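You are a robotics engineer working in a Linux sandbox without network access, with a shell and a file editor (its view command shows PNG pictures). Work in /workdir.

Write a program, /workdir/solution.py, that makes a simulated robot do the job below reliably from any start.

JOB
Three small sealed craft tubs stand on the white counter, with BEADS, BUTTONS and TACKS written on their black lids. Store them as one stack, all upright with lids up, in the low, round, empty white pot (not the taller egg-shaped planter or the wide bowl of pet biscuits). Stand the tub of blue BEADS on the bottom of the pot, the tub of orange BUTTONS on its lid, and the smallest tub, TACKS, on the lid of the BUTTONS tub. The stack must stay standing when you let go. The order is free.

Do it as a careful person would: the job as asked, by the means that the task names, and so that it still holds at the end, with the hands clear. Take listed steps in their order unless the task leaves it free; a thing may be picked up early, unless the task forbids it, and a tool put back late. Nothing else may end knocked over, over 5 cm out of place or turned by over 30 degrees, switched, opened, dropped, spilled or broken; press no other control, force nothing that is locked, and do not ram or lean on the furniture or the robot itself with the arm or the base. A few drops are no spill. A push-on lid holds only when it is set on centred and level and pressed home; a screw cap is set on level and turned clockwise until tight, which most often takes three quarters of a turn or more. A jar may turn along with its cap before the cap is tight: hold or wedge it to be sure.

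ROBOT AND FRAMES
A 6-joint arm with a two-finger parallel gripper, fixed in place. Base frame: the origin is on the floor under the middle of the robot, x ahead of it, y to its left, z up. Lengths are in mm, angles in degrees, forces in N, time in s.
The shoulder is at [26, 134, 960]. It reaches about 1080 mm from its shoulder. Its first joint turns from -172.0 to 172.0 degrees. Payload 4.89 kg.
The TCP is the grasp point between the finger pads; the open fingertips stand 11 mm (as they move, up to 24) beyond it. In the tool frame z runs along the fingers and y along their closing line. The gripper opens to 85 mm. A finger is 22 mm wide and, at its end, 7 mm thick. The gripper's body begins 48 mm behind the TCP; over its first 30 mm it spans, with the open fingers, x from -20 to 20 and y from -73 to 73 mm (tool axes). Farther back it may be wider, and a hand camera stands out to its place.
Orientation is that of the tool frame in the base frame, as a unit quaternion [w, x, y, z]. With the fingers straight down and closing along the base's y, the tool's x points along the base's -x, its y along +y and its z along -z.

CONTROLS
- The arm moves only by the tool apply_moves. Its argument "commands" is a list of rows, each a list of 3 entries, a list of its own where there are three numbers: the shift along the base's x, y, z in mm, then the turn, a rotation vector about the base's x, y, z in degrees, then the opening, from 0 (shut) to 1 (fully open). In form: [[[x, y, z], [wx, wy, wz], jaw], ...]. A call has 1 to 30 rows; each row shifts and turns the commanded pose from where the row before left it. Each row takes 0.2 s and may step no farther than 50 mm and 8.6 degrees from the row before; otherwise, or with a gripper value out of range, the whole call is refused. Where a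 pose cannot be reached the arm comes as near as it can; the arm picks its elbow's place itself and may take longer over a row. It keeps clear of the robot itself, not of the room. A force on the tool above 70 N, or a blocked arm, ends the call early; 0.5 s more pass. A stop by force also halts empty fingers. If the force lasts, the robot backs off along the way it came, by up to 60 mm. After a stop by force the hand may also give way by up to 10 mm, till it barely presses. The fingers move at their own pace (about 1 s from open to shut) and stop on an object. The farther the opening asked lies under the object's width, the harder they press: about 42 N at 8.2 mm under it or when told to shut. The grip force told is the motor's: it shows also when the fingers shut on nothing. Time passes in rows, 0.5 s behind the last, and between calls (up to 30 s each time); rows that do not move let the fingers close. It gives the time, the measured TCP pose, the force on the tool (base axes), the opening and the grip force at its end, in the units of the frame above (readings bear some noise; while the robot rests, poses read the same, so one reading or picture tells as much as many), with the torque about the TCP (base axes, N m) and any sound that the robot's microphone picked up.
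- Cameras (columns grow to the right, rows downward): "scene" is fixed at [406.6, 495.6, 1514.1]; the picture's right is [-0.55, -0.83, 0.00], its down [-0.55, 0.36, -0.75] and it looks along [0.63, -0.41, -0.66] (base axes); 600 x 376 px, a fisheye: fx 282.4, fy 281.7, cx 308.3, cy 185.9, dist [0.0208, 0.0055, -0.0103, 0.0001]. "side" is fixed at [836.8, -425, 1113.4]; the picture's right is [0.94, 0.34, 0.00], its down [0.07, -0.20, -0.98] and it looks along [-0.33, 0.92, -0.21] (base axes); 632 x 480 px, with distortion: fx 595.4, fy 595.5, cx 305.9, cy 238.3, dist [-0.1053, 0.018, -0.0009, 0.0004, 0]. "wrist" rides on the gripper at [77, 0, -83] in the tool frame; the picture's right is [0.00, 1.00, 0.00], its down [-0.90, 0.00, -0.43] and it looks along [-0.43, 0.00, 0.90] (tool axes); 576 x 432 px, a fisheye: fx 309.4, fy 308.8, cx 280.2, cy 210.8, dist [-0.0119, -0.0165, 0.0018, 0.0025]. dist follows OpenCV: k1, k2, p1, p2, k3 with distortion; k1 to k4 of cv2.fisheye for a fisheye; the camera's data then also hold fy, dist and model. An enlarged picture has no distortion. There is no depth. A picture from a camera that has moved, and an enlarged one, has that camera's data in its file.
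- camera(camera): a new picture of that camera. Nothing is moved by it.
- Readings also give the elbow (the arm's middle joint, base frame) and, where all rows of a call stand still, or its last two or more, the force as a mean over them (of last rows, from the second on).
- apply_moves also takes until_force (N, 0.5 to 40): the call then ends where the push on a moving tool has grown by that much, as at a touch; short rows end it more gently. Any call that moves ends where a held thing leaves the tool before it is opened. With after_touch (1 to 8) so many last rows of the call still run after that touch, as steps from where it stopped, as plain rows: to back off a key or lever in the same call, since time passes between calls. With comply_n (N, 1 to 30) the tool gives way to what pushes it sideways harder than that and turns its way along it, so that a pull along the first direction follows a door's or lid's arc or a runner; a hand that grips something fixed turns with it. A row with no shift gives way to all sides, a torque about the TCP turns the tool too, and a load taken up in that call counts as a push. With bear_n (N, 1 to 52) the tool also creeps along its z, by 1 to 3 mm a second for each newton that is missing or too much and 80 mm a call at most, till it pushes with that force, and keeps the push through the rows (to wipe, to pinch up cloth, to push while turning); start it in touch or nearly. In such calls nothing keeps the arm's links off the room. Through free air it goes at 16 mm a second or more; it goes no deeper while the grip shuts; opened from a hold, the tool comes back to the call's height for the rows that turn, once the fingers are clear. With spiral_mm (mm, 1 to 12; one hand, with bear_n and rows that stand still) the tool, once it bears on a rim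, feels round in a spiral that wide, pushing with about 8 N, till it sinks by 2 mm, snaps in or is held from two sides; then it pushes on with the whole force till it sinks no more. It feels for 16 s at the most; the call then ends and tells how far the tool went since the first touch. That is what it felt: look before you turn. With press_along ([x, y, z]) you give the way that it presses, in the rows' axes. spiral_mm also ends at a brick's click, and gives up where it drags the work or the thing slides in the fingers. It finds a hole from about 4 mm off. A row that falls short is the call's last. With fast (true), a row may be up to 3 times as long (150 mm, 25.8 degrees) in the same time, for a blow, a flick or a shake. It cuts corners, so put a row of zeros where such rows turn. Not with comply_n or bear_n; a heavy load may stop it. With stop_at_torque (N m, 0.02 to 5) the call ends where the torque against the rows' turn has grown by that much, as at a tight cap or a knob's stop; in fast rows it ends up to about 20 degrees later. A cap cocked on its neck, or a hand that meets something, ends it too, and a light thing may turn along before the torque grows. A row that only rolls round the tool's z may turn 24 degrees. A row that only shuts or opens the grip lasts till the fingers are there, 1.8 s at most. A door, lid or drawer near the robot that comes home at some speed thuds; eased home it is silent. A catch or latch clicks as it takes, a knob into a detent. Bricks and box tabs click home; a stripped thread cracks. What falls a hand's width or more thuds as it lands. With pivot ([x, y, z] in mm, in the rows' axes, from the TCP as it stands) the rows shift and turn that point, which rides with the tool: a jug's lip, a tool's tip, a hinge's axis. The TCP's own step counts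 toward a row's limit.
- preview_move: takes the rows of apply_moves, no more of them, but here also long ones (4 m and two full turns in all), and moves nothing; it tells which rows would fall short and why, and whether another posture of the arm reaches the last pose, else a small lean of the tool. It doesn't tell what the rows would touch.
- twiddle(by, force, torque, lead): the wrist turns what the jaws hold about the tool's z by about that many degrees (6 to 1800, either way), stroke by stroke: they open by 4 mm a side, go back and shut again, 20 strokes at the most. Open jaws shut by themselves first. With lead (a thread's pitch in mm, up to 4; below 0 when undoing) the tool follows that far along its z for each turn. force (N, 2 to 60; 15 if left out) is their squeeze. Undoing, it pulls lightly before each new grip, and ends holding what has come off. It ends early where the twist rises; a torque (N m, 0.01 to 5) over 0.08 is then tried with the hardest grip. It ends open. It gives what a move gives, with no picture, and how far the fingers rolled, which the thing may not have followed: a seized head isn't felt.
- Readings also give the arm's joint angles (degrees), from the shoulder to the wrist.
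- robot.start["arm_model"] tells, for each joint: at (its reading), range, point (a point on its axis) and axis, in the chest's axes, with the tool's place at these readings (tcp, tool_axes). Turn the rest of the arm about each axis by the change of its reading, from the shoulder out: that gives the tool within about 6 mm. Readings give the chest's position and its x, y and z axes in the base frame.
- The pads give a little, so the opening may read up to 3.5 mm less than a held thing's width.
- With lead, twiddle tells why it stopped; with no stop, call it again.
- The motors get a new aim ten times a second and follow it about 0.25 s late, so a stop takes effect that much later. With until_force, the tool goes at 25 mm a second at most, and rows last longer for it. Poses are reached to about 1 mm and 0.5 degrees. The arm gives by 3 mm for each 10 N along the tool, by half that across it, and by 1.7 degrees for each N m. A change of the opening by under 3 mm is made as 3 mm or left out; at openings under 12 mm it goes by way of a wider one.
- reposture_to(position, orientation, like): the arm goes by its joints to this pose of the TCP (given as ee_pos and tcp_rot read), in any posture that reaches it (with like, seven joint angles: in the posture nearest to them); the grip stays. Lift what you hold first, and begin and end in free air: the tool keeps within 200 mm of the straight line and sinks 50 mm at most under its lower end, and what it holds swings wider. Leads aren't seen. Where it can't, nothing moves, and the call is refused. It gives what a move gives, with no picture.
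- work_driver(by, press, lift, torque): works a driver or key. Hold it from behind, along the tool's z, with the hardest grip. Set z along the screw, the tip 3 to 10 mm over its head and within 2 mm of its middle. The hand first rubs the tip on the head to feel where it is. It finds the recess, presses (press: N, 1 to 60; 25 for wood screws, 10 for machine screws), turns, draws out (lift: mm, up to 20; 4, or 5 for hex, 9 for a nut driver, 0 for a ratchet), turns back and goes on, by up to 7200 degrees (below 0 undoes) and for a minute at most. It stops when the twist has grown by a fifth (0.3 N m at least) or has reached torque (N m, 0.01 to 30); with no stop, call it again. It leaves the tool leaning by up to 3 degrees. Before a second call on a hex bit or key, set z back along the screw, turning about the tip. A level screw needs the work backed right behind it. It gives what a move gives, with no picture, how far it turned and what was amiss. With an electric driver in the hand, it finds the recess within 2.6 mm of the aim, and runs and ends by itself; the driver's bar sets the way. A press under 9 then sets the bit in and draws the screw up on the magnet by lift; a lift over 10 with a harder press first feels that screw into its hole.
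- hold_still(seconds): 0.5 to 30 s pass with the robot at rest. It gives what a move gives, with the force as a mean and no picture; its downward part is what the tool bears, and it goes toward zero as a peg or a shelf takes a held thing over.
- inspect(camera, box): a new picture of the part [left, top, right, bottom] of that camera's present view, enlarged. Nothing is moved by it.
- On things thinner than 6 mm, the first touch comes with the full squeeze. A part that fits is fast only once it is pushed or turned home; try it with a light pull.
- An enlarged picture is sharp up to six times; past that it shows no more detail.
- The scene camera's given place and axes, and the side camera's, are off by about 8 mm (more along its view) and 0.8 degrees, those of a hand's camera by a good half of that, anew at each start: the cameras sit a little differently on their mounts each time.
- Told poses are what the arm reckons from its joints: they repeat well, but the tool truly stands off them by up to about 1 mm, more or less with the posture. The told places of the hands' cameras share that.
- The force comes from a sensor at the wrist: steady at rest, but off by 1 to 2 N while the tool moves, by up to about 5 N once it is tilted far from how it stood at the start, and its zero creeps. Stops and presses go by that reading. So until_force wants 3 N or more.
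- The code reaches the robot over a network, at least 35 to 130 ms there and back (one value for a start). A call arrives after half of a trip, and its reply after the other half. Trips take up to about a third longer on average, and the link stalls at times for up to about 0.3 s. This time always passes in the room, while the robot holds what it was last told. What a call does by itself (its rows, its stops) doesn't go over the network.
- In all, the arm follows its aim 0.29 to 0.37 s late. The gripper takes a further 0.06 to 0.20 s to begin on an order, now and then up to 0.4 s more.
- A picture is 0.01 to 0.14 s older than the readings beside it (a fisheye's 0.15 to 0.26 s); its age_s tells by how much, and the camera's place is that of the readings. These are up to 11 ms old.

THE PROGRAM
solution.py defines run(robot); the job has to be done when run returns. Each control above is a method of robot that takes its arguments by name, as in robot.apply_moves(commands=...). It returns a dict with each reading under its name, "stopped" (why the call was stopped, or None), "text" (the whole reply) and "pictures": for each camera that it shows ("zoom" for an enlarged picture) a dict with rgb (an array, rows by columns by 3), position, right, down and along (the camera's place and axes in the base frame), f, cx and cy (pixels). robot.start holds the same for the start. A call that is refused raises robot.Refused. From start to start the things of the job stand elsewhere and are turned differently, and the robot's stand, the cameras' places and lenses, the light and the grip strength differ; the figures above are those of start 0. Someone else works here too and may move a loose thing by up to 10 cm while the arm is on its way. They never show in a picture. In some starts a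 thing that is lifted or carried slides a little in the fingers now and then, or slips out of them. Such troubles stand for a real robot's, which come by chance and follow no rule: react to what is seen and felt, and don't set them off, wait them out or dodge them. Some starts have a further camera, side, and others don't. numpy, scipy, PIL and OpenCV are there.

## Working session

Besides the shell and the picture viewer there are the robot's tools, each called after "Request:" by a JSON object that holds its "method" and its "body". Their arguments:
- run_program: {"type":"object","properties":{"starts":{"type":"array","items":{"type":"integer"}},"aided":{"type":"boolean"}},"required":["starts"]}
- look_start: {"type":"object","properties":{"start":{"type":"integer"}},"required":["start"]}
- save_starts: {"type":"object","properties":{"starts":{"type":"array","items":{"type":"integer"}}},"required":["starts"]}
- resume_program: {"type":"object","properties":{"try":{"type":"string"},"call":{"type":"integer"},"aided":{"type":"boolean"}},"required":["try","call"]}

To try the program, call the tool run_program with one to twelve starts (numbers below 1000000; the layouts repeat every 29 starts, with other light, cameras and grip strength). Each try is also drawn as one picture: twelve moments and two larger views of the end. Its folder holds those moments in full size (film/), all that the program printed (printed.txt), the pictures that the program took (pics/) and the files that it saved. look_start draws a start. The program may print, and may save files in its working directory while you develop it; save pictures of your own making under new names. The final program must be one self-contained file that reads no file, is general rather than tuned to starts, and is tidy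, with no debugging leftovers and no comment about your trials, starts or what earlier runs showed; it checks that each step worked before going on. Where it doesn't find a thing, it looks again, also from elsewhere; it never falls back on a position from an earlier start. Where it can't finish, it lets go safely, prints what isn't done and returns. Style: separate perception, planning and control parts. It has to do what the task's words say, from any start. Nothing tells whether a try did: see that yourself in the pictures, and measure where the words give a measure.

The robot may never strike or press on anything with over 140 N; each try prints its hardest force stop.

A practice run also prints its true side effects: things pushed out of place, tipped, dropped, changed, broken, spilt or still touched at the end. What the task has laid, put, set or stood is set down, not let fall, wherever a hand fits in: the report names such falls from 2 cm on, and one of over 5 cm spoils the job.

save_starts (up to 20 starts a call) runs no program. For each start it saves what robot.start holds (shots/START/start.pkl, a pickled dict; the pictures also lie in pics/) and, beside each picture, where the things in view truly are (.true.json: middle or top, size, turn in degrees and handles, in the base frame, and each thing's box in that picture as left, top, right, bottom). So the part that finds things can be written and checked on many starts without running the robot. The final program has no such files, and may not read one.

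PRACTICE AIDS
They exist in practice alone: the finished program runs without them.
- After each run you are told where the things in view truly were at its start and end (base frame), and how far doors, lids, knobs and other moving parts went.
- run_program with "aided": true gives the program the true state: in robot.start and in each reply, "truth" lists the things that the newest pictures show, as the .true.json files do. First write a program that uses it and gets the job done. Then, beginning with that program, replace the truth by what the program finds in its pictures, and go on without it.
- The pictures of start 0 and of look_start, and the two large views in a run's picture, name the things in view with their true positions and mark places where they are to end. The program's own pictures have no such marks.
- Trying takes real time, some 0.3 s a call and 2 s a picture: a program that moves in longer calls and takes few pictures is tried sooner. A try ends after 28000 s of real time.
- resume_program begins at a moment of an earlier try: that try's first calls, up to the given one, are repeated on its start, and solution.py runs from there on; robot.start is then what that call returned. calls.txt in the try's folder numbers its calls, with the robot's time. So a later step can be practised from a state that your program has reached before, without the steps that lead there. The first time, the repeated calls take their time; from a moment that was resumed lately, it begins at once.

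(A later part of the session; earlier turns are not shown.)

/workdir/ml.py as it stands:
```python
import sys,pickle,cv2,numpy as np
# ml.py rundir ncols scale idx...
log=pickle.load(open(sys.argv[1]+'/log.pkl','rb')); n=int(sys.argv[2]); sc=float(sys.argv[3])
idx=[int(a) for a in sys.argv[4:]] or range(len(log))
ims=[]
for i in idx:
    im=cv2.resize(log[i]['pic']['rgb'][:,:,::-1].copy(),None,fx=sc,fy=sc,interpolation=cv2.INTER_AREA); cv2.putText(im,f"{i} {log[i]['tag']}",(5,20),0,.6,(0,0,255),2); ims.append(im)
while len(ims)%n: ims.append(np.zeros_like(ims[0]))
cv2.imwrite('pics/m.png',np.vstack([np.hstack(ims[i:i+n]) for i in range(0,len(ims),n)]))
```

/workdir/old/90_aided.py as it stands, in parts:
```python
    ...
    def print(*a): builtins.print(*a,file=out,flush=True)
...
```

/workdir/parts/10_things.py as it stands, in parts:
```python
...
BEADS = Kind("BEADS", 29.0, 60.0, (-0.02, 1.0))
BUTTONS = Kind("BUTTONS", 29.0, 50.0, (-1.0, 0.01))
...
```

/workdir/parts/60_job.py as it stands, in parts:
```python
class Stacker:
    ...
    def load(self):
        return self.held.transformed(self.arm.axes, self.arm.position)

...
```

Request:
{"method": "run_program", "body": {"starts": [43,46,48,49,52,53,54,56,57], "aided": true}}

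```text
start 43: the program ran to its end; ended at 267 s after 182 calls; force stops 0; side effects: none; picture: runs/011_start43/film.png
truly, at the start (base frame, mm): bead pot middle [906.0, 504.0, 800.0], turned -148.0 degrees; glazed pot top [548.0, 435.0, 775.0], turned -45.0 degrees; button pot middle [730.0, 226.0, 795.0], turned 76.0 degrees; tack pot middle [957.0, 410.0, 790.0], turned 27.0 degrees; key fob middle [792.0, 120.0, 776.0], turned -65.0 degrees; glazed pot middle [548.0, 435.0, 816.0], turned -45.0 degrees; yellow basket middle [559.0, 233.0, 657.0], turned -57.0 degrees
truly, at the end (base frame, mm): bead pot middle [548.0, 433.0, 805.0], turned -138.0 degrees; button pot middle [548.0, 433.0, 860.0], turned 99.0 degrees; tack pot middle [550.0, 435.0, 905.0], turned 43.0 degrees; glazed pot middle [548.0, 435.0, 816.0], turned -45.0 degrees; round planter middle [725.0, 513.0, 845.0], turned -45.0 degrees; pet biscuit middle [407.0, 625.0, 780.0], turned -45.0 degrees; speckled bowl middle [382.0, 651.0, 809.0], turned -45.0 degrees; pet biscuit middle [356.0, 625.0, 780.0], turned -135.0 degrees; pet biscuit middle [382.0, 651.0, 780.0], turned -45.0 degrees; pet biscuit middle [407.0, 676.0, 780.0], turned 45.0 degrees; cookie middle [618.0, 769.0, 839.0], turned -45.0 degrees; cookie middle [678.0, 760.0, 839.0], turned 55.0 degrees; cookie box lid middle [682.0, 787.0, 877.0], turned to -0.0 degrees (shut 0.0, open 110.0); pet biscuit middle [357.0, 676.0, 780.0], turned 135.0 degrees; cookie middle [738.0, 750.0, 839.0], turned 155.0 degrees; cookie box middle [682.0, 788.0, 849.0], turned -9.0 degrees
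truly, parts that move: cookie box lid turns from 0 (shut) to 110 (open) degrees: -0 at the start, -0 to -0 on the way, -0 at the end; remote down button slides from 0 (shut) to 3 (open) mm: -0 at the start, -0 to -0 on the way, -0 at the end; remote up button slides from 0 (shut) to 3 (open) mm: -0 at the start, -0 to -0 on the way, -0 at the end; litter bin lid turns from 0 (shut) to 80 (open) degrees: -0 at the start, -0 to -0 on the way, -0 at the end; litter bin clasp turns from 0 (shut) to 80 (open) degrees: -0 at the start, -0 to -0 on the way, -0 at the end
Trying again: BEADS slipped out of the fingers.
BEADS, BUTTONS and TACKS stand as one stack in the pot.

start 46: the program ran to its end; ended at 235 s after 169 calls; force stops 0; side effects: none; picture: runs/011_start46/film.png
truly, at the start (base frame, mm): bead pot middle [942.0, 416.0, 800.0], turned 171.0 degrees; glazed pot top [548.0, 435.0, 775.0], turned -45.0 degrees; button pot middle [919.0, 235.0, 795.0], turned -179.0 degrees; tack pot middle [756.0, 346.0, 790.0], turned 29.0 degrees; key fob middle [792.0, 120.0, 776.0], turned -65.0 degrees; bag of glass beads middle [919.0, 49.0, 820.0], turned -25.0 degrees
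truly, at the end (base frame, mm): bead pot middle [549.0, 433.0, 805.0], turned 179.0 degrees; glazed pot top [548.0, 435.0, 775.0], turned -45.0 degrees; button pot middle [549.0, 432.0, 860.0], turned -152.0 degrees; tack pot middle [549.0, 432.0, 905.0], turned 24.0 degrees; glazed pot middle [548.0, 435.0, 816.0], turned -45.0 degrees; round planter middle [725.0, 513.0, 845.0], turned -45.0 degrees; pet biscuit middle [407.0, 625.0, 780.0], turned -45.0 degrees; speckled bowl middle [382.0, 651.0, 809.0], turned -45.0 degrees; pet biscuit middle [356.0, 625.0, 780.0], turned -135.0 degrees; pet biscuit middle [382.0, 651.0, 780.0], turned -45.0 degrees; pet biscuit middle [407.0, 676.0, 780.0], turned 45.0 degrees; cookie middle [618.0, 769.0, 839.0], turned -45.0 degrees; cookie middle [678.0, 760.0, 839.0], turned 55.0 degrees; cookie box lid middle [682.0, 787.0, 877.0], turned to -0.0 degrees (shut 0.0, open 110.0); pet biscuit middle [357.0, 676.0, 780.0], turned 135.0 degrees; cookie middle [738.0, 750.0, 839.0], turned 155.0 degrees
truly, parts that move: cookie box lid turns from 0 (shut) to 110 (open) degrees: -0 at the start, -0 to -0 on the way, -0 at the end; litter bin lid turns from 0 (shut) to 80 (open) degrees: -0 at the start, -0 to -0 on the way, -0 at the end
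BEADS, BUTTONS and TACKS stand as one stack in the pot.

start 48: the program ran to its end; ended at 346 s after 229 calls; force stops 0; side effects: pot buttons orange tipped; picture: runs/011_start48/film.png
truly, at the start (base frame, mm): bead pot middle [788.0, 413.0, 800.0], turned -170.0 degrees; glazed pot top [442.0, 470.0, 775.0], turned -45.0 degrees; button pot middle [688.0, 350.0, 795.0], turned 34.0 degrees; tack pot middle [904.0, 414.0, 790.0], turned -155.0 degrees; glazed pot middle [442.0, 470.0, 816.0], turned -45.0 degrees; round planter middle [619.0, 548.0, 845.0], turned -45.0 degrees; speckled bowl middle [276.0, 686.0, 809.0], turned -45.0 degrees; pet biscuit middle [301.0, 661.0, 780.0], turned -45.0 degrees; pet biscuit middle [250.0, 661.0, 780.0], turned -135.0 degrees; pet biscuit middle [276.0, 686.0, 780.0], turned -45.0 degrees; pet biscuit middle [301.0, 711.0, 780.0], turned 45.0 degrees; pet biscuit middle [250.0, 711.0, 780.0], turned 135.0 degrees; cookie middle [512.0, 805.0, 839.0], turned -45.0 degrees; cookie middle [572.0, 795.0, 839.0], turned 55.0 degrees; cookie box lid middle [576.0, 822.0, 877.0], turned to -0.0 degrees (shut 0.0, open 110.0); tall tumbler middle [283.0, 856.0, 875.0], turned -45.0 degrees
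truly, at the end (base frame, mm): bead pot middle [443.0, 469.0, 805.0], turned -153.0 degrees; glazed pot top [442.0, 470.0, 775.0], turned -45.0 degrees; button pot middle [714.0, 284.0, 798.0], turned 33.0 degrees; tack pot middle [904.0, 414.0, 790.0], turned -155.0 degrees; round planter middle [619.0, 548.0, 845.0], turned -45.0 degrees; cookie box lid middle [576.0, 822.0, 877.0], turned to -0.0 degrees (shut 0.0, open 110.0); cookie middle [512.0, 805.0, 839.0], turned -45.0 degrees; glazed pot middle [442.0, 470.0, 816.0], turned -45.0 degrees; cookie middle [572.0, 795.0, 839.0], turned 55.0 degrees; cookie middle [632.0, 786.0, 839.0], turned 155.0 degrees; cookie box middle [576.0, 824.0, 849.0], turned -9.0 degrees; cookie box lid middle [576.0, 823.0, 822.0], turned to -0.0 degrees (shut 0.0, open 110.0); cookie middle [521.0, 862.0, 839.0], turned 5.0 degrees; cookie middle [581.0, 852.0, 839.0], turned 105.0 degrees
truly, parts that move: cookie box lid turns from 0 (shut) to 110 (open) degrees: -0 at the start, -0 to -0 on the way, -0 at the end; litter bin lid turns from 0 (shut) to 80 (open) degrees: -0 at the start, -0 to -0 on the way, -0 at the end; cookie box lid turns from 0 (shut) to 110 (open) degrees: -0 at the start, -0 to -0 on the way, -0 at the end; cookie box lid turns from 0 (shut) to 110 (open) degrees: -0 at the start, -0 to -0 on the way, -0 at the end
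Trying again: BUTTONS slipped out of the fingers.
Trying again: BUTTONS slipped out of the fingers.
Not done, or not confirmed: stacking BUTTONS, TACKS in the pot (could not find BUTTONS).

start 49: the program ran to its end; ended at 252 s after 171 calls; force stops 0; side effects: none; picture: runs/011_start49/film.png
truly, at the start (base frame, mm): bead pot middle [738.0, 279.0, 800.0], turned 82.0 degrees; glazed pot top [477.0, 435.0, 775.0], turned -45.0 degrees; button pot middle [599.0, 243.0, 795.0], turned 144.0 degrees; tack pot middle [620.0, 347.0, 790.0], turned -115.0 degrees; glazed pot middle [477.0, 435.0, 816.0], turned -45.0 degrees; speckled bowl middle [311.0, 651.0, 809.0], turned -45.0 degrees; pet biscuit middle [286.0, 625.0, 780.0], turned -135.0 degrees; pet biscuit middle [336.0, 625.0, 780.0], turned -45.0 degrees; pet biscuit middle [311.0, 651.0, 780.0], turned -45.0 degrees; pet biscuit middle [286.0, 676.0, 780.0], turned 135.0 degrees; pet biscuit middle [337.0, 676.0, 780.0], turned 45.0 degrees; tall tumbler middle [318.0, 820.0, 875.0], turned -45.0 degrees
truly, at the end (base frame, mm): bead pot middle [478.0, 434.0, 805.0], turned 113.0 degrees; glazed pot top [477.0, 435.0, 775.0], turned -45.0 degrees; button pot middle [478.0, 433.0, 860.0], turned -134.0 degrees; tack pot middle [478.0, 433.0, 905.0], turned -96.0 degrees; glazed pot middle [477.0, 435.0, 816.0], turned -45.0 degrees; round planter middle [654.0, 513.0, 845.0], turned -45.0 degrees; pet biscuit middle [336.0, 625.0, 780.0], turned -45.0 degrees; speckled bowl middle [311.0, 651.0, 809.0], turned -45.0 degrees; pet biscuit middle [286.0, 625.0, 780.0], turned -135.0 degrees; pet biscuit middle [311.0, 651.0, 780.0], turned -45.0 degrees; pet biscuit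 middle [337.0, 676.0, 780.0], turned 45.0 degrees; cookie middle [547.0, 769.0, 839.0], turned -45.0 degrees; cookie middle [607.0, 760.0, 839.0], turned 55.0 degrees; cookie box lid middle [611.0, 787.0, 877.0], turned to -0.0 degrees (shut 0.0, open 110.0); pet biscuit middle [286.0, 676.0, 780.0], turned 135.0 degrees; cookie middle [667.0, 750.0, 839.0], turned 155.0 degrees
truly, parts that move: cookie box lid turns from 0 (shut) to 110 (open) degrees: -0 at the start, -0 to -0 on the way, -0 at the end; litter bin lid turns from 0 (shut) to 80 (open) degrees: -0 at the start, -0 to -0 on the way, -0 at the end; litter bin clasp turns from 0 (shut) to 80 (open) degrees: -0 at the start, -0 to -0 on the way, -0 at the end
Trying again: BEADS is not where it was.
BEADS, BUTTONS and TACKS stand as one stack in the pot.

start 52: the program ran to its end; ended at 199 s after 139 calls; force stops 0; side effects: none; picture: runs/011_start52/film.png
truly, at the start (base frame, mm): bead pot middle [740.0, 254.0, 800.0], turned -116.0 degrees; glazed pot top [477.0, 435.0, 775.0], turned -45.0 degrees; button pot middle [834.0, 417.0, 795.0], turned 170.0 degrees; tack pot middle [853.0, 318.0, 790.0], turned -160.0 degrees; glazed pot middle [477.0, 435.0, 816.0], turned -45.0 degrees; speckled bowl middle [311.0, 651.0, 809.0], turned -45.0 degrees; pet biscuit middle [336.0, 625.0, 780.0], turned -45.0 degrees; pet biscuit middle [286.0, 625.0, 780.0], turned -135.0 degrees; round planter middle [654.0, 513.0, 845.0], turned -45.0 degrees
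truly, at the end (base frame, mm): bead pot middle [478.0, 434.0, 805.0], turned -90.0 degrees; button pot middle [478.0, 433.0, 860.0], turned -172.0 degrees; tack pot middle [478.0, 432.0, 905.0], turned -135.0 degrees; glazed pot middle [477.0, 435.0, 816.0], turned -45.0 degrees; round planter middle [654.0, 513.0, 845.0], turned -45.0 degrees; pet biscuit middle [336.0, 625.0, 780.0], turned -45.0 degrees; speckled bowl middle [311.0, 651.0, 809.0], turned -45.0 degrees; pet biscuit middle [286.0, 625.0, 780.0], turned -135.0 degrees; pet biscuit middle [311.0, 651.0, 780.0], turned -45.0 degrees; pet biscuit middle [337.0, 676.0, 780.0], turned 45.0 degrees; cookie middle [547.0, 769.0, 839.0], turned -45.0 degrees; cookie middle [607.0, 760.0, 839.0], turned 55.0 degrees; cookie box lid middle [611.0, 787.0, 877.0], turned to -0.0 degrees (shut 0.0, open 110.0); pet biscuit middle [286.0, 676.0, 780.0], turned 135.0 degrees; cookie middle [667.0, 750.0, 839.0], turned 155.0 degrees; cookie box middle [612.0, 788.0, 849.0], turned -9.0 degrees
truly, parts that move: cookie box lid turns from 0 (shut) to 110 (open) degrees: -0 at the start, -0 to -0 on the way, -0 at the end; litter bin lid turns from 0 (shut) to 80 (open) degrees: -0 at the start, -0 to -0 on the way, -0 at the end; cookie box lid turns from 0 (shut) to 110 (open) degrees: -0 at the start, -0 to -0 on the way, -0 at the end; cookie box lid turns from 0 (shut) to 110 (open) degrees: -0 at the start, -0 to -0 on the way, -0 at the end
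BEADS, BUTTONS and TACKS stand as one stack in the pot.

start 53: the program ran to its end; ended at 284 s after 181 calls; force stops 0; side effects: none; picture: runs/011_start53/film.png
truly, at the start (base frame, mm): bead pot middle [885.0, 436.0, 800.0], turned 153.0 degrees; glazed pot top [583.0, 394.0, 775.0], turned 141.0 degrees; button pot middle [745.0, 336.0, 795.0], turned 171.0 degrees; tack pot middle [865.0, 202.0, 790.0], turned -16.0 degrees; glazed pot middle [583.0, 394.0, 816.0], turned 141.0 degrees; round planter middle [725.0, 513.0, 845.0], turned -45.0 degrees; key fob middle [792.0, 120.0, 776.0], turned -65.0 degrees
truly, at the end (base frame, mm): bead pot middle [584.0, 394.0, 805.0], turned 156.0 degrees; button pot middle [808.0, 360.0, 795.0], turned 165.0 degrees; tack pot middle [865.0, 202.0, 790.0], turned -16.0 degrees; round planter middle [725.0, 513.0, 845.0], turned -45.0 degrees; glazed pot middle [583.0, 394.0, 816.0], turned 141.0 degrees; cookie box lid middle [682.0, 787.0, 877.0], turned to -0.0 degrees (shut 0.0, open 110.0); cookie middle [618.0, 769.0, 839.0], turned -45.0 degrees; cookie middle [678.0, 760.0, 839.0], turned 55.0 degrees
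truly, parts that move: cookie box lid turns from 0 (shut) to 110 (open) degrees: -0 at the start, -0 to -0 on the way, -0 at the end; litter bin lid turns from 0 (shut) to 80 (open) degrees: -0 at the start, -0 to -0 on the way, -0 at the end; cookie box lid turns from 0 (shut) to 110 (open) degrees: -0 at the start, -0 to -0 on the way, -0 at the end; cookie box lid turns from 0 (shut) to 110 (open) degrees: -0 at the start, -0 to -0 on the way, -0 at the end
Trying again: BUTTONS is not where it was.
Not done, or not confirmed: stacking BUTTONS, TACKS in the pot (could not find BEADS).

start 54: the program ran to its end; ended at 303 s after 209 calls; force stops 0; side effects: none; picture: runs/011_start54/film.png
truly, at the start (base frame, mm): bead pot middle [829.0, 305.0, 800.0], turned 47.0 degrees; glazed pot top [551.0, 363.0, 775.0], turned -50.0 degrees; button pot middle [691.0, 246.0, 795.0], turned -96.0 degrees; tack pot middle [753.0, 425.0, 790.0], turned -40.0 degrees
truly, at the end (base frame, mm): bead pot middle [552.0, 362.0, 805.0], turned -2.0 degrees; glazed pot top [551.0, 363.0, 775.0], turned -50.0 degrees; button pot middle [552.0, 362.0, 860.0], turned -80.0 degrees; tack pot middle [552.0, 362.0, 905.0], turned -176.0 degrees; glazed pot middle [551.0, 363.0, 816.0], turned -50.0 degrees; round planter middle [654.0, 513.0, 845.0], turned -45.0 degrees; key fob middle [721.0, 120.0, 776.0], turned -65.0 degrees
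truly, parts that move: cookie box lid turns from 0 (shut) to 110 (open) degrees: -0 at the start, -0 to -0 on the way, -0 at the end; cookie box lid turns from 0 (shut) to 110 (open) degrees: -0 at the start, -0 to -0 on the way, -0 at the end; cookie box lid turns from 0 (shut) to 110 (open) degrees: -0 at the start, -0 to -0 on the way, -0 at the end; litter bin lid turns from 0 (shut) to 80 (open) degrees: -0 at the start, -0 to -0 on the way, -0 at the end
Trying again: BEADS is not where it was.
Trying again: BEADS slipped out of the fingers.
BEADS, BUTTONS and TACKS stand as one stack in the pot.

start 56: the program ran to its end; ended at 190 s after 139 calls; force stops 0; side effects: none; picture: runs/011_start56/film.png
truly, at the start (base frame, mm): bead pot middle [879.0, 479.0, 800.0], turned 131.0 degrees; glazed pot top [510.0, 451.0, 775.0], turned 49.0 degrees; button pot middle [657.0, 274.0, 795.0], turned 3.0 degrees; tack pot middle [797.0, 295.0, 790.0], turned 107.0 degrees; key fob middle [757.0, 156.0, 776.0], turned -65.0 degrees; bag of glass beads middle [884.0, 85.0, 820.0], turned -25.0 degrees
truly, at the end (base frame, mm): bead pot middle [510.0, 450.0, 805.0], turned 147.0 degrees; glazed pot top [510.0, 451.0, 775.0], turned 49.0 degrees; button pot middle [510.0, 449.0, 860.0], turned 23.0 degrees; tack pot middle [510.0, 449.0, 905.0], turned 130.0 degrees; glazed pot middle [510.0, 451.0, 816.0], turned 49.0 degrees; round planter middle [689.0, 548.0, 845.0], turned -45.0 degrees; pet biscuit middle [372.0, 661.0, 780.0], turned -45.0 degrees; speckled bowl middle [346.0, 686.0, 809.0], turned -45.0 degrees; pet biscuit middle [321.0, 661.0, 780.0], turned -135.0 degrees; pet biscuit middle [346.0, 686.0, 780.0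], turned -45.0 degrees; pet biscuit middle [372.0, 711.0, 780.0], turned 45.0 degrees; cookie middle [582.0, 805.0, 839.0], turned -45.0 degrees; pet biscuit middle [321.0, 711.0, 780.0], turned 135.0 degrees; cookie middle [642.0, 795.0, 839.0], turned 55.0 degrees; cookie box lid middle [646.0, 823.0, 877.0], turned to -0.0 degrees (shut 0.0, open 110.0)
truly, parts that move: cookie box lid turns from 0 (shut) to 110 (open) degrees: -0 at the start, -0 to -0 on the way, -0 at the end; litter bin lid turns from 0 (shut) to 80 (open) degrees: -0 at the start, -0 to -0 on the way, -0 at the end; litter bin clasp turns from 0 (shut) to 80 (open) degrees: -0 at the start, -0 to -0 on the way, -0 at the end
BEADS, BUTTONS and TACKS stand as one stack in the pot.

start 57: the program ran to its end; ended at 288 s after 206 calls; force stops 0; side effects: none; picture: runs/011_start57/film.png
truly, at the start (base frame, mm): bead pot middle [913.0, 519.0, 800.0], turned 159.0 degrees; glazed pot top [569.0, 384.0, 775.0], turned 115.0 degrees; button pot middle [877.0, 217.0, 795.0], turned 24.0 degrees; tack pot middle [865.0, 389.0, 790.0], turned -52.0 degrees; key fob middle [792.0, 121.0, 776.0], turned -65.0 degrees; bag of glass beads middle [919.0, 50.0, 820.0], turned -25.0 degrees; glazed pot middle [569.0, 384.0, 816.0], turned 115.0 degrees; yellow basket middle [559.0, 234.0, 657.0], turned -57.0 degrees
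truly, at the end (base frame, mm): bead pot middle [569.0, 383.0, 805.0], turned 150.0 degrees; glazed pot top [569.0, 384.0, 775.0], turned 115.0 degrees; button pot middle [569.0, 383.0, 860.0], turned 46.0 degrees; tack pot middle [569.0, 382.0, 905.0], turned -32.0 degrees; glazed pot middle [569.0, 384.0, 816.0], turned 115.0 degrees; round planter middle [725.0, 513.0, 845.0], turned -45.0 degrees; pet biscuit middle [407.0, 625.0, 780.0], turned -45.0 degrees; speckled bowl middle [382.0, 651.0, 809.0], turned -45.0 degrees; pet biscuit middle [356.0, 625.0, 780.0], turned -135.0 degrees; pet biscuit middle [382.0, 651.0, 780.0], turned -45.0 degrees; pet biscuit middle [407.0, 676.0, 780.0], turned 45.0 degrees
truly, parts that move: cookie box lid turns from 0 (shut) to 110 (open) degrees: -0 at the start, -0 to -0 on the way, -0 at the end; remote down button slides from 0 (shut) to 3 (open) mm: -0 at the start, -0 to -0 on the way, -0 at the end; remote up button slides from 0 (shut) to 3 (open) mm: -0 at the start, -0 to -0 on the way, -0 at the end; litter bin lid turns from 0 (shut) to 80 (open) degrees: -0 at the start, -0 to -0 on the way, -0 at the end
Trying again: TACKS slipped out of the fingers.
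BEADS, BUTTONS and TACKS stand as one stack in the pot.
```

```bash
cd /workdir && cut -c1-220 runs/011_start48/detail.txt | tail -60; echo; cut -c1-220 runs/011_start53/detail.txt | tail -30
```

```text
  78.4  look14 [787.1 413.  861.2  29.3   0. ] w 58.1 F [1.2, 0.1, -0.2] bea[788. 413. 830.] but[688. 350. 795.] tac[904. 414. 790.]
  78.4    fit_held -> BEA[786.6 413.1 859.1]
  78.4    plan_placing -> ([441.4 468.8 836.1  50.9   0.1], 8.34)
  78.4 aim (50.87)
  84.7  look15 [440.8 469.7 948.8  51.1  -0.2] w 57.5 F [0.6, -0.1, 0.5] bea[441. 470. 916.] but[688. 350. 795.] tac[904. 414. 790.] gla[442. 470. 816.]
  84.7    fit_held -> BEA[440.2 469.5 945.8]
  84.7    find_vessel -> [441.7 468.7 769. ]
  91.4  look16 [442.4 469.5 851.3  51.2   0.1] w 57.5 F [1.2, -0.6, 0.2] bea[443. 470. 819.] but[688. 350. 795.] tac[904. 414. 790.] gla[442. 470. 816.]
  91.4    fit_held -> BEA[441.4 469.6 848.8]
  91.4    find_vessel -> [439.7 470.3 769. ]
  91.4 set_down ([441.7 468.7 774. ])
  96.8  look17 [442.8 468.6 837.3  51.2   0.1] w 57.5 F [1.3, 0.4, 1.1] bea[443. 469. 805.] but[688. 350. 795.] tac[904. 414. 790.] gla[442. 470. 816.]
  96.8    fit_held -> BEA[442.  468.7 834.6]
 106.2  look18 [442.6 468.5 927.   51.2   0. ] w 84.8 F [1.1, -0.7, 0.8] bea[443. 469. 805.] but[688. 350. 795.] tac[904. 414. 790.] gla[442. 470. 816.]
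 106.2    find_near -> BEA[441.6 468.2 835.2]
 106.2 store (BUTTONS)
 106.2 pick (BUTTONS)
 106.2    plan_grasp -> ([686.5 348.9 813.1  29.1   0. ], 78.00, 55.14)
 113.1  look19 [685.7 348.4 913.3  28.8   0.1] w 78.0 F [0.4, 0.7, 1.0] bea[443. 469. 805.] but[688. 350. 795.] tac[904. 414. 790.] gla[442. 470. 816.]
 113.1    find_near -> BUT[686.6 349.7 819.3]
 116.1  look20 [686.4 349.7 848.3  29.3  -0. ] w 78.0 F [1.8, -0.4, 0.9] bea[443. 469. 805.] but[688. 350. 795.] tac[904. 414. 790.] gla[442. 470. 816.]
 116.1    find_near -> BUT[686.8 349.6 819.4]
 124.0  look21 [686.8 350.6 843.9  29.   -0. ] w 56.4 F [0.8, -0.1, -0.4] bea[443. 469. 805.] but[688. 350. 825.] tac[904. 414. 790.] gla[442. 470. 816.]
 124.0    fit_held -> BUT[686.6 350.6 849.3]
 124.0    plan_placing -> ([441.8 468.2 879.7  50.8  -0. ], 24.80)
 124.0 aim (50.81)
 127.1 !! aim Trouble('BUTTONS slipped out of the fingers') [681.5 353.3 947.6  29.5  -0. ] 0.0
 127.1 !! store Trouble('BUTTONS slipped out of the fingers') [681.5 353.3 947.6  29.5  -0. ] 0.0
 127.1 survey ()
 159.2    find_lids -> (BUT[685.9 348.4 819.5], TAC[901.9 413.3 808.8], BEA[442.  467.6 834.3], BUT[442.  467.6 834.3])
 159.2    find_vessel -> [441.4 468.2 769. ]
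 159.2    place_tubs -> (BUT[685.9 348.4 819.5], TAC[901.9 413.3 808.8], BEA[442.  467.6 834. ])
 159.2    find_vessel -> [618.2 546.1 769. ]
 159.2    find_roll -> [1019.3  296.   769. ]
 159.2 store (BUTTONS)
 159.2 pick (BUTTONS)
 159.2    plan_grasp -> ([685.9 348.4 813.5  29.1   0. ], 78.00, 55.26)
 176.3  look29 [686.5 348.5 914.4  28.8   0.3] w 78.3 F [1.0, 0.0, 1.1] bea[443. 469. 805.] but[688. 350. 795.] tac[904. 414. 790.] gla[442. 470. 816.]
 176.3    find_near -> BUT[686.3 349.2 819.5]
 179.3  look30 [686.5 349.2 848.8  29.3   0.1] w 78.3 F [0.5, -0.1, 1.4] bea[443. 469. 805.] but[688. 350. 795.] tac[904. 414. 790.] gla[442. 470. 816.]
 179.3    find_near -> BUT[686.5 349.4 819.3]
 187.2  look31 [686.2 349.3 842.4  29.3  -0.2] w 55.1 F [1.1, -0.4, -0.5] bea[443. 469. 805.] but[687. 350. 824.] tac[904. 414. 790.] gla[442. 470. 816.]
 187.2    fit_held -> BUT[686.4 349.5 848.7]
 187.2    plan_placing -> ([442.2 467.1 877.7  50.7  -0.2], 23.87)
 187.2 aim (50.74)
 190.8 !! aim Trouble('BUTTONS slipped out of the fingers') [642.  371.1 954.6  32.8  -0.1] 0.0
 190.8 !! store Trouble('BUTTONS slipped out of the fingers') [642.  371.1 954.6  32.8  -0.1] 0.0
 190.8 survey ()
 223.4    find_lids -> (TAC[901.9 413.4 809. ], BEA[442.2 467.5 834.6], BUT[442.2 467.5 834.6])
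 223.4    find_vessel -> [441.6 468.3 769. ]
 223.4    place_tubs -> (TAC[901.9 413.4 809. ], BEA[442.2 467.5 834. ])
 247.5    find_lids -> (TAC[901.7 413.3 809.3], BEA[442.2 467.5 834.6], BUT[442.2 467.5 834.6])
 279.1    find_lids -> (TAC[901.8 413.3 809.1], BEA[442.4 467.4 834.9], BUT[442.4 467.4 834.9])
 279.1    find_vessel -> [441.5 468.3 769. ]
 279.1    place_tubs -> (TAC[901.8 413.3 809.1], BEA[442.4 467.4 834. ])
 305.7    find_lids -> (TAC[901.8 413.3 809.1], BEA[442.2 467.4 834.9], BUT[442.2 467.4 834.9])
 339.7    find_lids -> (TAC[901.8 413.3 809.2], BEA[442.3 467.4 835.1], BUT[442.3 467.4 835.1])
 339.7    find_vessel -> [441.4 468.2 769. ]
 339.7    place_tubs -> (TAC[901.8 413.3 809.2], BEA[442.3 467.4 834. ])
 339.7 !! survey Impasse('could not find BUTTONS') [ 495.8  601.9 1199.4  -51.3   22.2] 85.3

  93.2  look16 [584.1 392.8 852.   36.8   6.4] w 57.7 F [0.0, -0.6, -0.1] bea[584. 393. 819.] but[745. 336. 795.] tac[865. 202. 790.] gla[583. 394. 816.]
  93.2    fit_held -> BEA[584.1 393.2 847.8]
  93.2    find_vessel -> [582.8 394.5 769.4]
  93.2 set_down ([583.7 393.6 774.4])
  99.5  look17 [584.5 394.2 838.4  36.8   6.2] w 57.7 F [0.1, -0.6, 0.5] bea[584. 394. 805.] but[745. 336. 795.] tac[865. 202. 790.] gla[583. 394. 816.]
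  99.5    fit_held -> BEA[584.3 394.6 834.5]
 109.3  look18 [583.8 393.9 928.5  36.8   6.2] w 85.0 F [-0.7, -0.6, -0.4] bea[584. 394. 805.] but[745. 336. 795.] tac[865. 202. 790.] gla[583. 394. 816.]
 109.3    find_near -> BEA[584.  394.3 835. ]
 109.3 store (BUTTONS)
 109.3 pick (BUTTONS)
 109.3    plan_grasp -> ([744.9 335.4 813.5  26.1   0. ], 78.00, 26.27)
 117.2  look19 [744.9 335.4 913.   26.3   0.2] w 78.4 F [-0.3, -0.1, 0.3] bea[584. 394. 805.] but[745. 336. 795.] tac[865. 202. 790.] gla[583. 394. 816.]
 117.2    find_near -> BUT[744.4 336.3 819.8]
 120.5  look20 [744.4 336.4 849.   25.8  -0.4] w 78.4 F [0.4, -1.2, 0.9] bea[584. 394. 805.] but[808. 360. 795.] tac[865. 202. 790.] gla[583. 394. 816.]
 120.5    find_near -> None
 120.5 !! pick Trouble('BUTTONS is not where it was') [744.4 336.4 849.   25.8  -0.4] 78.4
 120.5 !! store Trouble('BUTTONS is not where it was') [744.4 336.4 849.   25.8  -0.4] 78.4
 120.5 survey ()
 154.3    find_lids -> (TAC[864.6 201.4 810. ], BUT[808.3 359.7 819.3])
 154.3    find_vessel -> [584.6 392.6 769.4]
 154.3    place_tubs -> (TAC[864.6 201.4 810. ], BUT[808.3 359.7 819.3])
 178.6    find_lids -> (TAC[864.8 201.4 809.6], BUT[808.3 359.8 819.1])
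 210.6    find_lids -> (TAC[864.8 201.3 809.6], BUT[808.3 359.7 819.3])
 210.6    find_vessel -> [584.4 392.5 769.4]
 210.6    place_tubs -> (TAC[864.8 201.3 809.6], BUT[808.3 359.7 819.3])
 239.8    find_lids -> (TAC[864.8 201.3 809.6], BUT[584.6 394.4 830.6], BUT[808.2 359.6 819.3])
 275.4    find_lids -> (TAC[864.7 201.3 809.7], BUT[808.2 359.6 819.3], BUT[579.5 404.3 824.7])
 275.4    find_vessel -> [584.3 392.5 769.4]
 275.4    place_tubs -> (TAC[864.7 201.3 809.7], BUT[808.2 359.6 819.3])
 275.4 !! survey Impasse('could not find BEADS') [ 587.7  521.6 1199.7  -61.    21.8] 85.0
```

View /workdir/runs/011_start48/film.png

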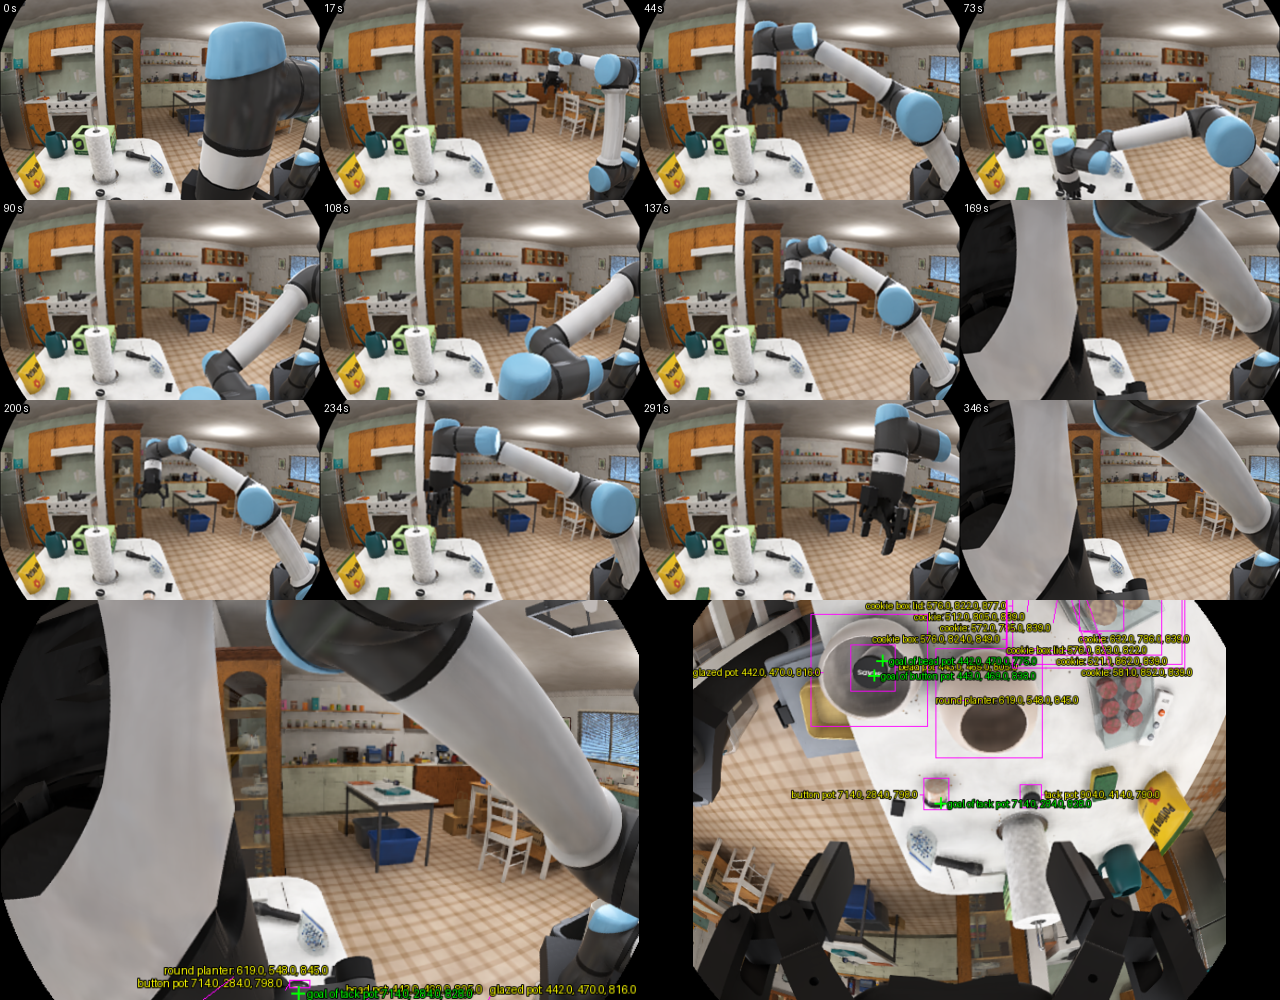

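```bash
cd /workdir && python ml.py runs/011_start53 3 0.8 21 22 23 24 25 26 && cp pics/m.png pics/m53.png && python ml.py runs/011_start48 3 0.8 32 33 34 35 36 37 && cat t_lab.py
```

```text
import sys,glob,pickle,time,numpy as np,cv2
exec(''.join(open(f).read() for f in sorted(glob.glob('parts/[0-4]*.py'))))
np.set_printoptions(precision=1,suppress=True,linewidth=170)
TUBS={'bead pot':BEADS,'button pot':BUTTONS,'tack pot':TACKS}
def views_of(d,tags=None,mount=np.zeros(6)):
    log=pickle.load(open(d+'/log.pkl','rb')); out=[]; T={}
    for i,e in enumerate(log):
        T=dict(T); T.update({t['name']:t for t in e['truth'] or [] if 'centre' in t})
        if tags and e['tag'].split()[0] not in tags: continue
        v=View(e['pic'],e['p'],e['R'],e['width'],mount); v.tag=e['tag']; v.T=T; v.i=i; out.append(v)
    return out
RUNS=sorted(glob.glob('runs/00[56]_*'))
if __name__=='__main__':
  for d in RUNS:
    V=views_of(d,['first','survey','hover','near','aim','placed']); T=[v for v in V if v.tag=='survey'][-1].T
    hit=miss=fp=0; ms=[]
    for v in V:
        L=find_labels(v); TT=T if v.tag in('first','survey') else v.T; used=set()
        for n,k in TUBS.items():
            if n not in TT: continue
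            p=np.array(TT[n]['centre'])+[0,0,k.height/2]; uv=v.project(p)
            dd=[np.linalg.norm(l[0]-uv) for l in L]; tol=14*309/np.linalg.norm(p-v.position)+3
            if dd and min(dd)<tol: hit+=1; used.add(int(np.argmin(dd)))
            elif v.sees(uv) and v.tag in('first','survey'): miss+=1; ms.append((v.i,n[:3],int(np.linalg.norm(p-v.position))))
            elif v.sees(uv) and n in v.tag and 'aim' not in v.tag: ms.append((v.i,v.tag))
        fp+=len(L)-len(used)
    print(d,hit,miss,fp,ms)
def survey_of(d):
    try: M=pickle.load(open('mounts7.pkl','rb'))
    except Exception: M={}
    if d not in M:
        V=views_of(d,['first','survey']); calibrate_mount(V,label_tracks(V,12)); M[d]=calibrate_mount(V,label_tracks(V,4)); pickle.dump(M,open('mounts7.pkl','wb'))
    return views_of(d,['first','survey'],M[d])
R7=sorted(glob.glob('runs/007_*'))

def anchor(T,p):
    ref={'round planter':((689,478),-45),'key fob':((757,85),-65),'bag of glass beads':((884,14),-25)}
    for k,(q,y) in ref.items():
        if k in T:
            R=Rotation.from_euler('z',T[k]['yaw']-y,degrees=True)
            return np.r_[(R.apply(np.r_[np.array(p)-q,0])+T[k]['centre'])[:2],770]
```

View /workdir/pics/m53.png

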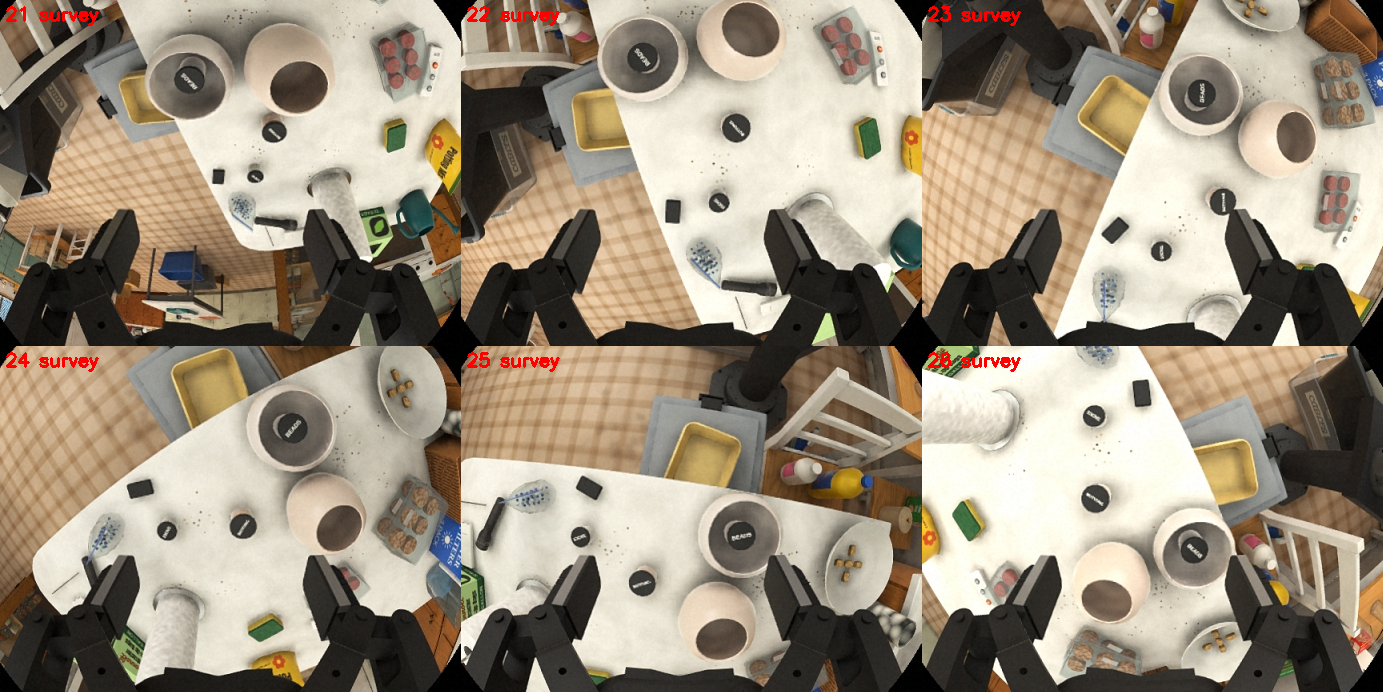

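View /workdir/pics/m.png

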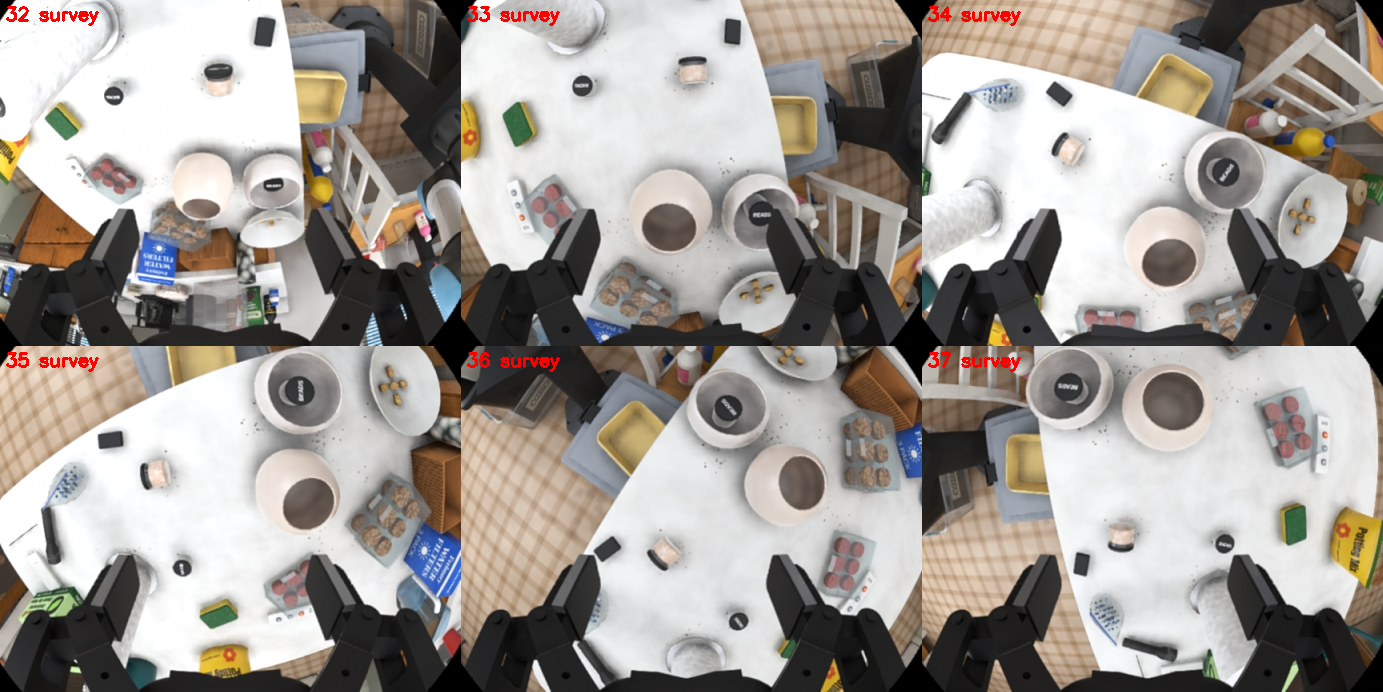

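```bash
cd /workdir
cat > t16.py <<'E'
import glob,re,pickle,numpy as np
np.set_printoptions(precision=0,suppress=True)
for d in sorted(glob.glob('runs/00[89]_*')+glob.glob('runs/01*')):
    L=open(d+'/detail.txt').read().split('\n'); log=pickle.load(open(d+'/log.pkl','rb'))
    for i,l in enumerate(L):
        if '!! store' in l and 'slipped' in l:
            t=float(l.split()[0]); n=re.search(r"'(\w+) slipped",l).group(1); nm={'BEADS':'bead pot','BUTTONS':'button pot','TACKS':'tack pot'}[n]
            pose=np.array(re.search(r'\[(.*?)\]',l).group(1).split(),float)
            bef=[x for e in log if e['clock']<t for x in e['truth'] if x['name']==nm and 'centre' in x][-1]
            aft=[x for e in log if e['clock']>t+8 for x in e['truth'] if x['name']==nm and 'centre' in x][0]
            pot=[x for e in log for x in e['truth'] if x['name']=='glazed pot' and 'centre' in x][0]
            print(d[5:],n[:3],L[i-1].split()[2],'from',np.array(bef['centre']),'hand',pose,'landed',np.array(aft['centre'])-bef['centre'],'tilt',aft['tilt'],'to pot',int(np.linalg.norm(np.array(aft['centre'][:2])-pot['centre'][:2])))
E
python t16.py; python - <<'E'
import pickle
log=pickle.load(open('/workdir/runs/011_start48/log.pkl','rb'))
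print([t for t in log[34]['truth'] if t['name']=='button pot'], len(log))
E
```

```text
008_start3 BEA aim from [827. 344. 829.] hand [828. 345. 956.  24.   0.] landed [  0.   0. -29.] tilt 0 to pot 288
008_start3 BUT aim from [786. 247. 824.] hand [756. 268. 957.  22.  -0.] landed [-36.  20. -29.] tilt 0 to pot 248
009_start38 BEA aim from [932. 340. 830.] hand [926. 337. 957.  21.   9.] landed [  1.  13. -30.] tilt 0 to pot 369
009_start38 BEA aim from [904. 318. 830.] hand [890. 312. 956.  20.  -0.] landed [  1.   1. -30.] tilt 0 to pot 341
009_start39 BEA park from [948. 445. 829.] hand [895. 399. 928.  26.  21.] landed [  4. -20. -29.] tilt 0 to pot 404
009_start40 BEA aim from [860. 417. 829.] hand [820. 403. 976.  19.   0.] landed [ -8.  -4. -29.] tilt 0 to pot 239
009_start50 TAC aim from [985. 145. 819.] hand [656. 363. 959.  21.   9.] landed [-277.  178.  -29.] tilt 0 to pot 244
010_start38 BEA pick from [933. 339. 800.] hand [932. 340. 864.  22.   9.] landed [ 3. -4.  0.] tilt 0 to pot 372
010_start39 BEA pick from [866. 378. 800.] hand [868. 377. 862.  25.   0.] landed [-1.  1.  0.] tilt 0 to pot 321
010_start43 BEA pick from [940. 565. 800.] hand [941. 566. 863.  53.  42.] landed [-7.  8.  0.] tilt 0 to pot 408
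010_start44 BUT aim from [785. 291. 825.] hand [780. 295. 946.  22.   0.] landed [  2.   0. -30.] tilt 0 to pot 210
010_start47 BEA pick from [ 823. -222.  800.] hand [ 823. -220.  864.   -6.   -6.] landed [2. 5. 0.] tilt 0 to pot 418
011_start43 BEA park from [866. 365. 870.] hand [870. 366. 875.  24.  18.] landed [ -3.  -3. -70.] tilt 0 to pot 323
011_start48 BUT aim from [688. 350. 825.] hand [682. 353. 948.  30.  -0.] landed [  0.   0. -30.] tilt 0 to pot 273
011_start48 BUT aim from [687. 350. 824.] hand [642. 371. 955.  33.  -0.] landed [ 27. -66. -26.] tilt 90 to pot 329
011_start54 BEA pick from [839. 390. 800.] hand [838. 389. 863.  26.  -0.] landed [ 3. -6.  0.] tilt 0 to pot 291
011_start57 TAC pick from [865. 389. 790.] hand [863. 390. 834.  26.   0.] landed [  1. -12.   0.] tilt 0 to pot 297
[{'name': 'button pot', 'centre': [714.0, 284.0, 798.0], 'size': [58.0, 55.0, 50.0], 'yaw': 33.0, 'tilt': 90, 'foot_top_z': [770.0, 825.0]}] 65
```

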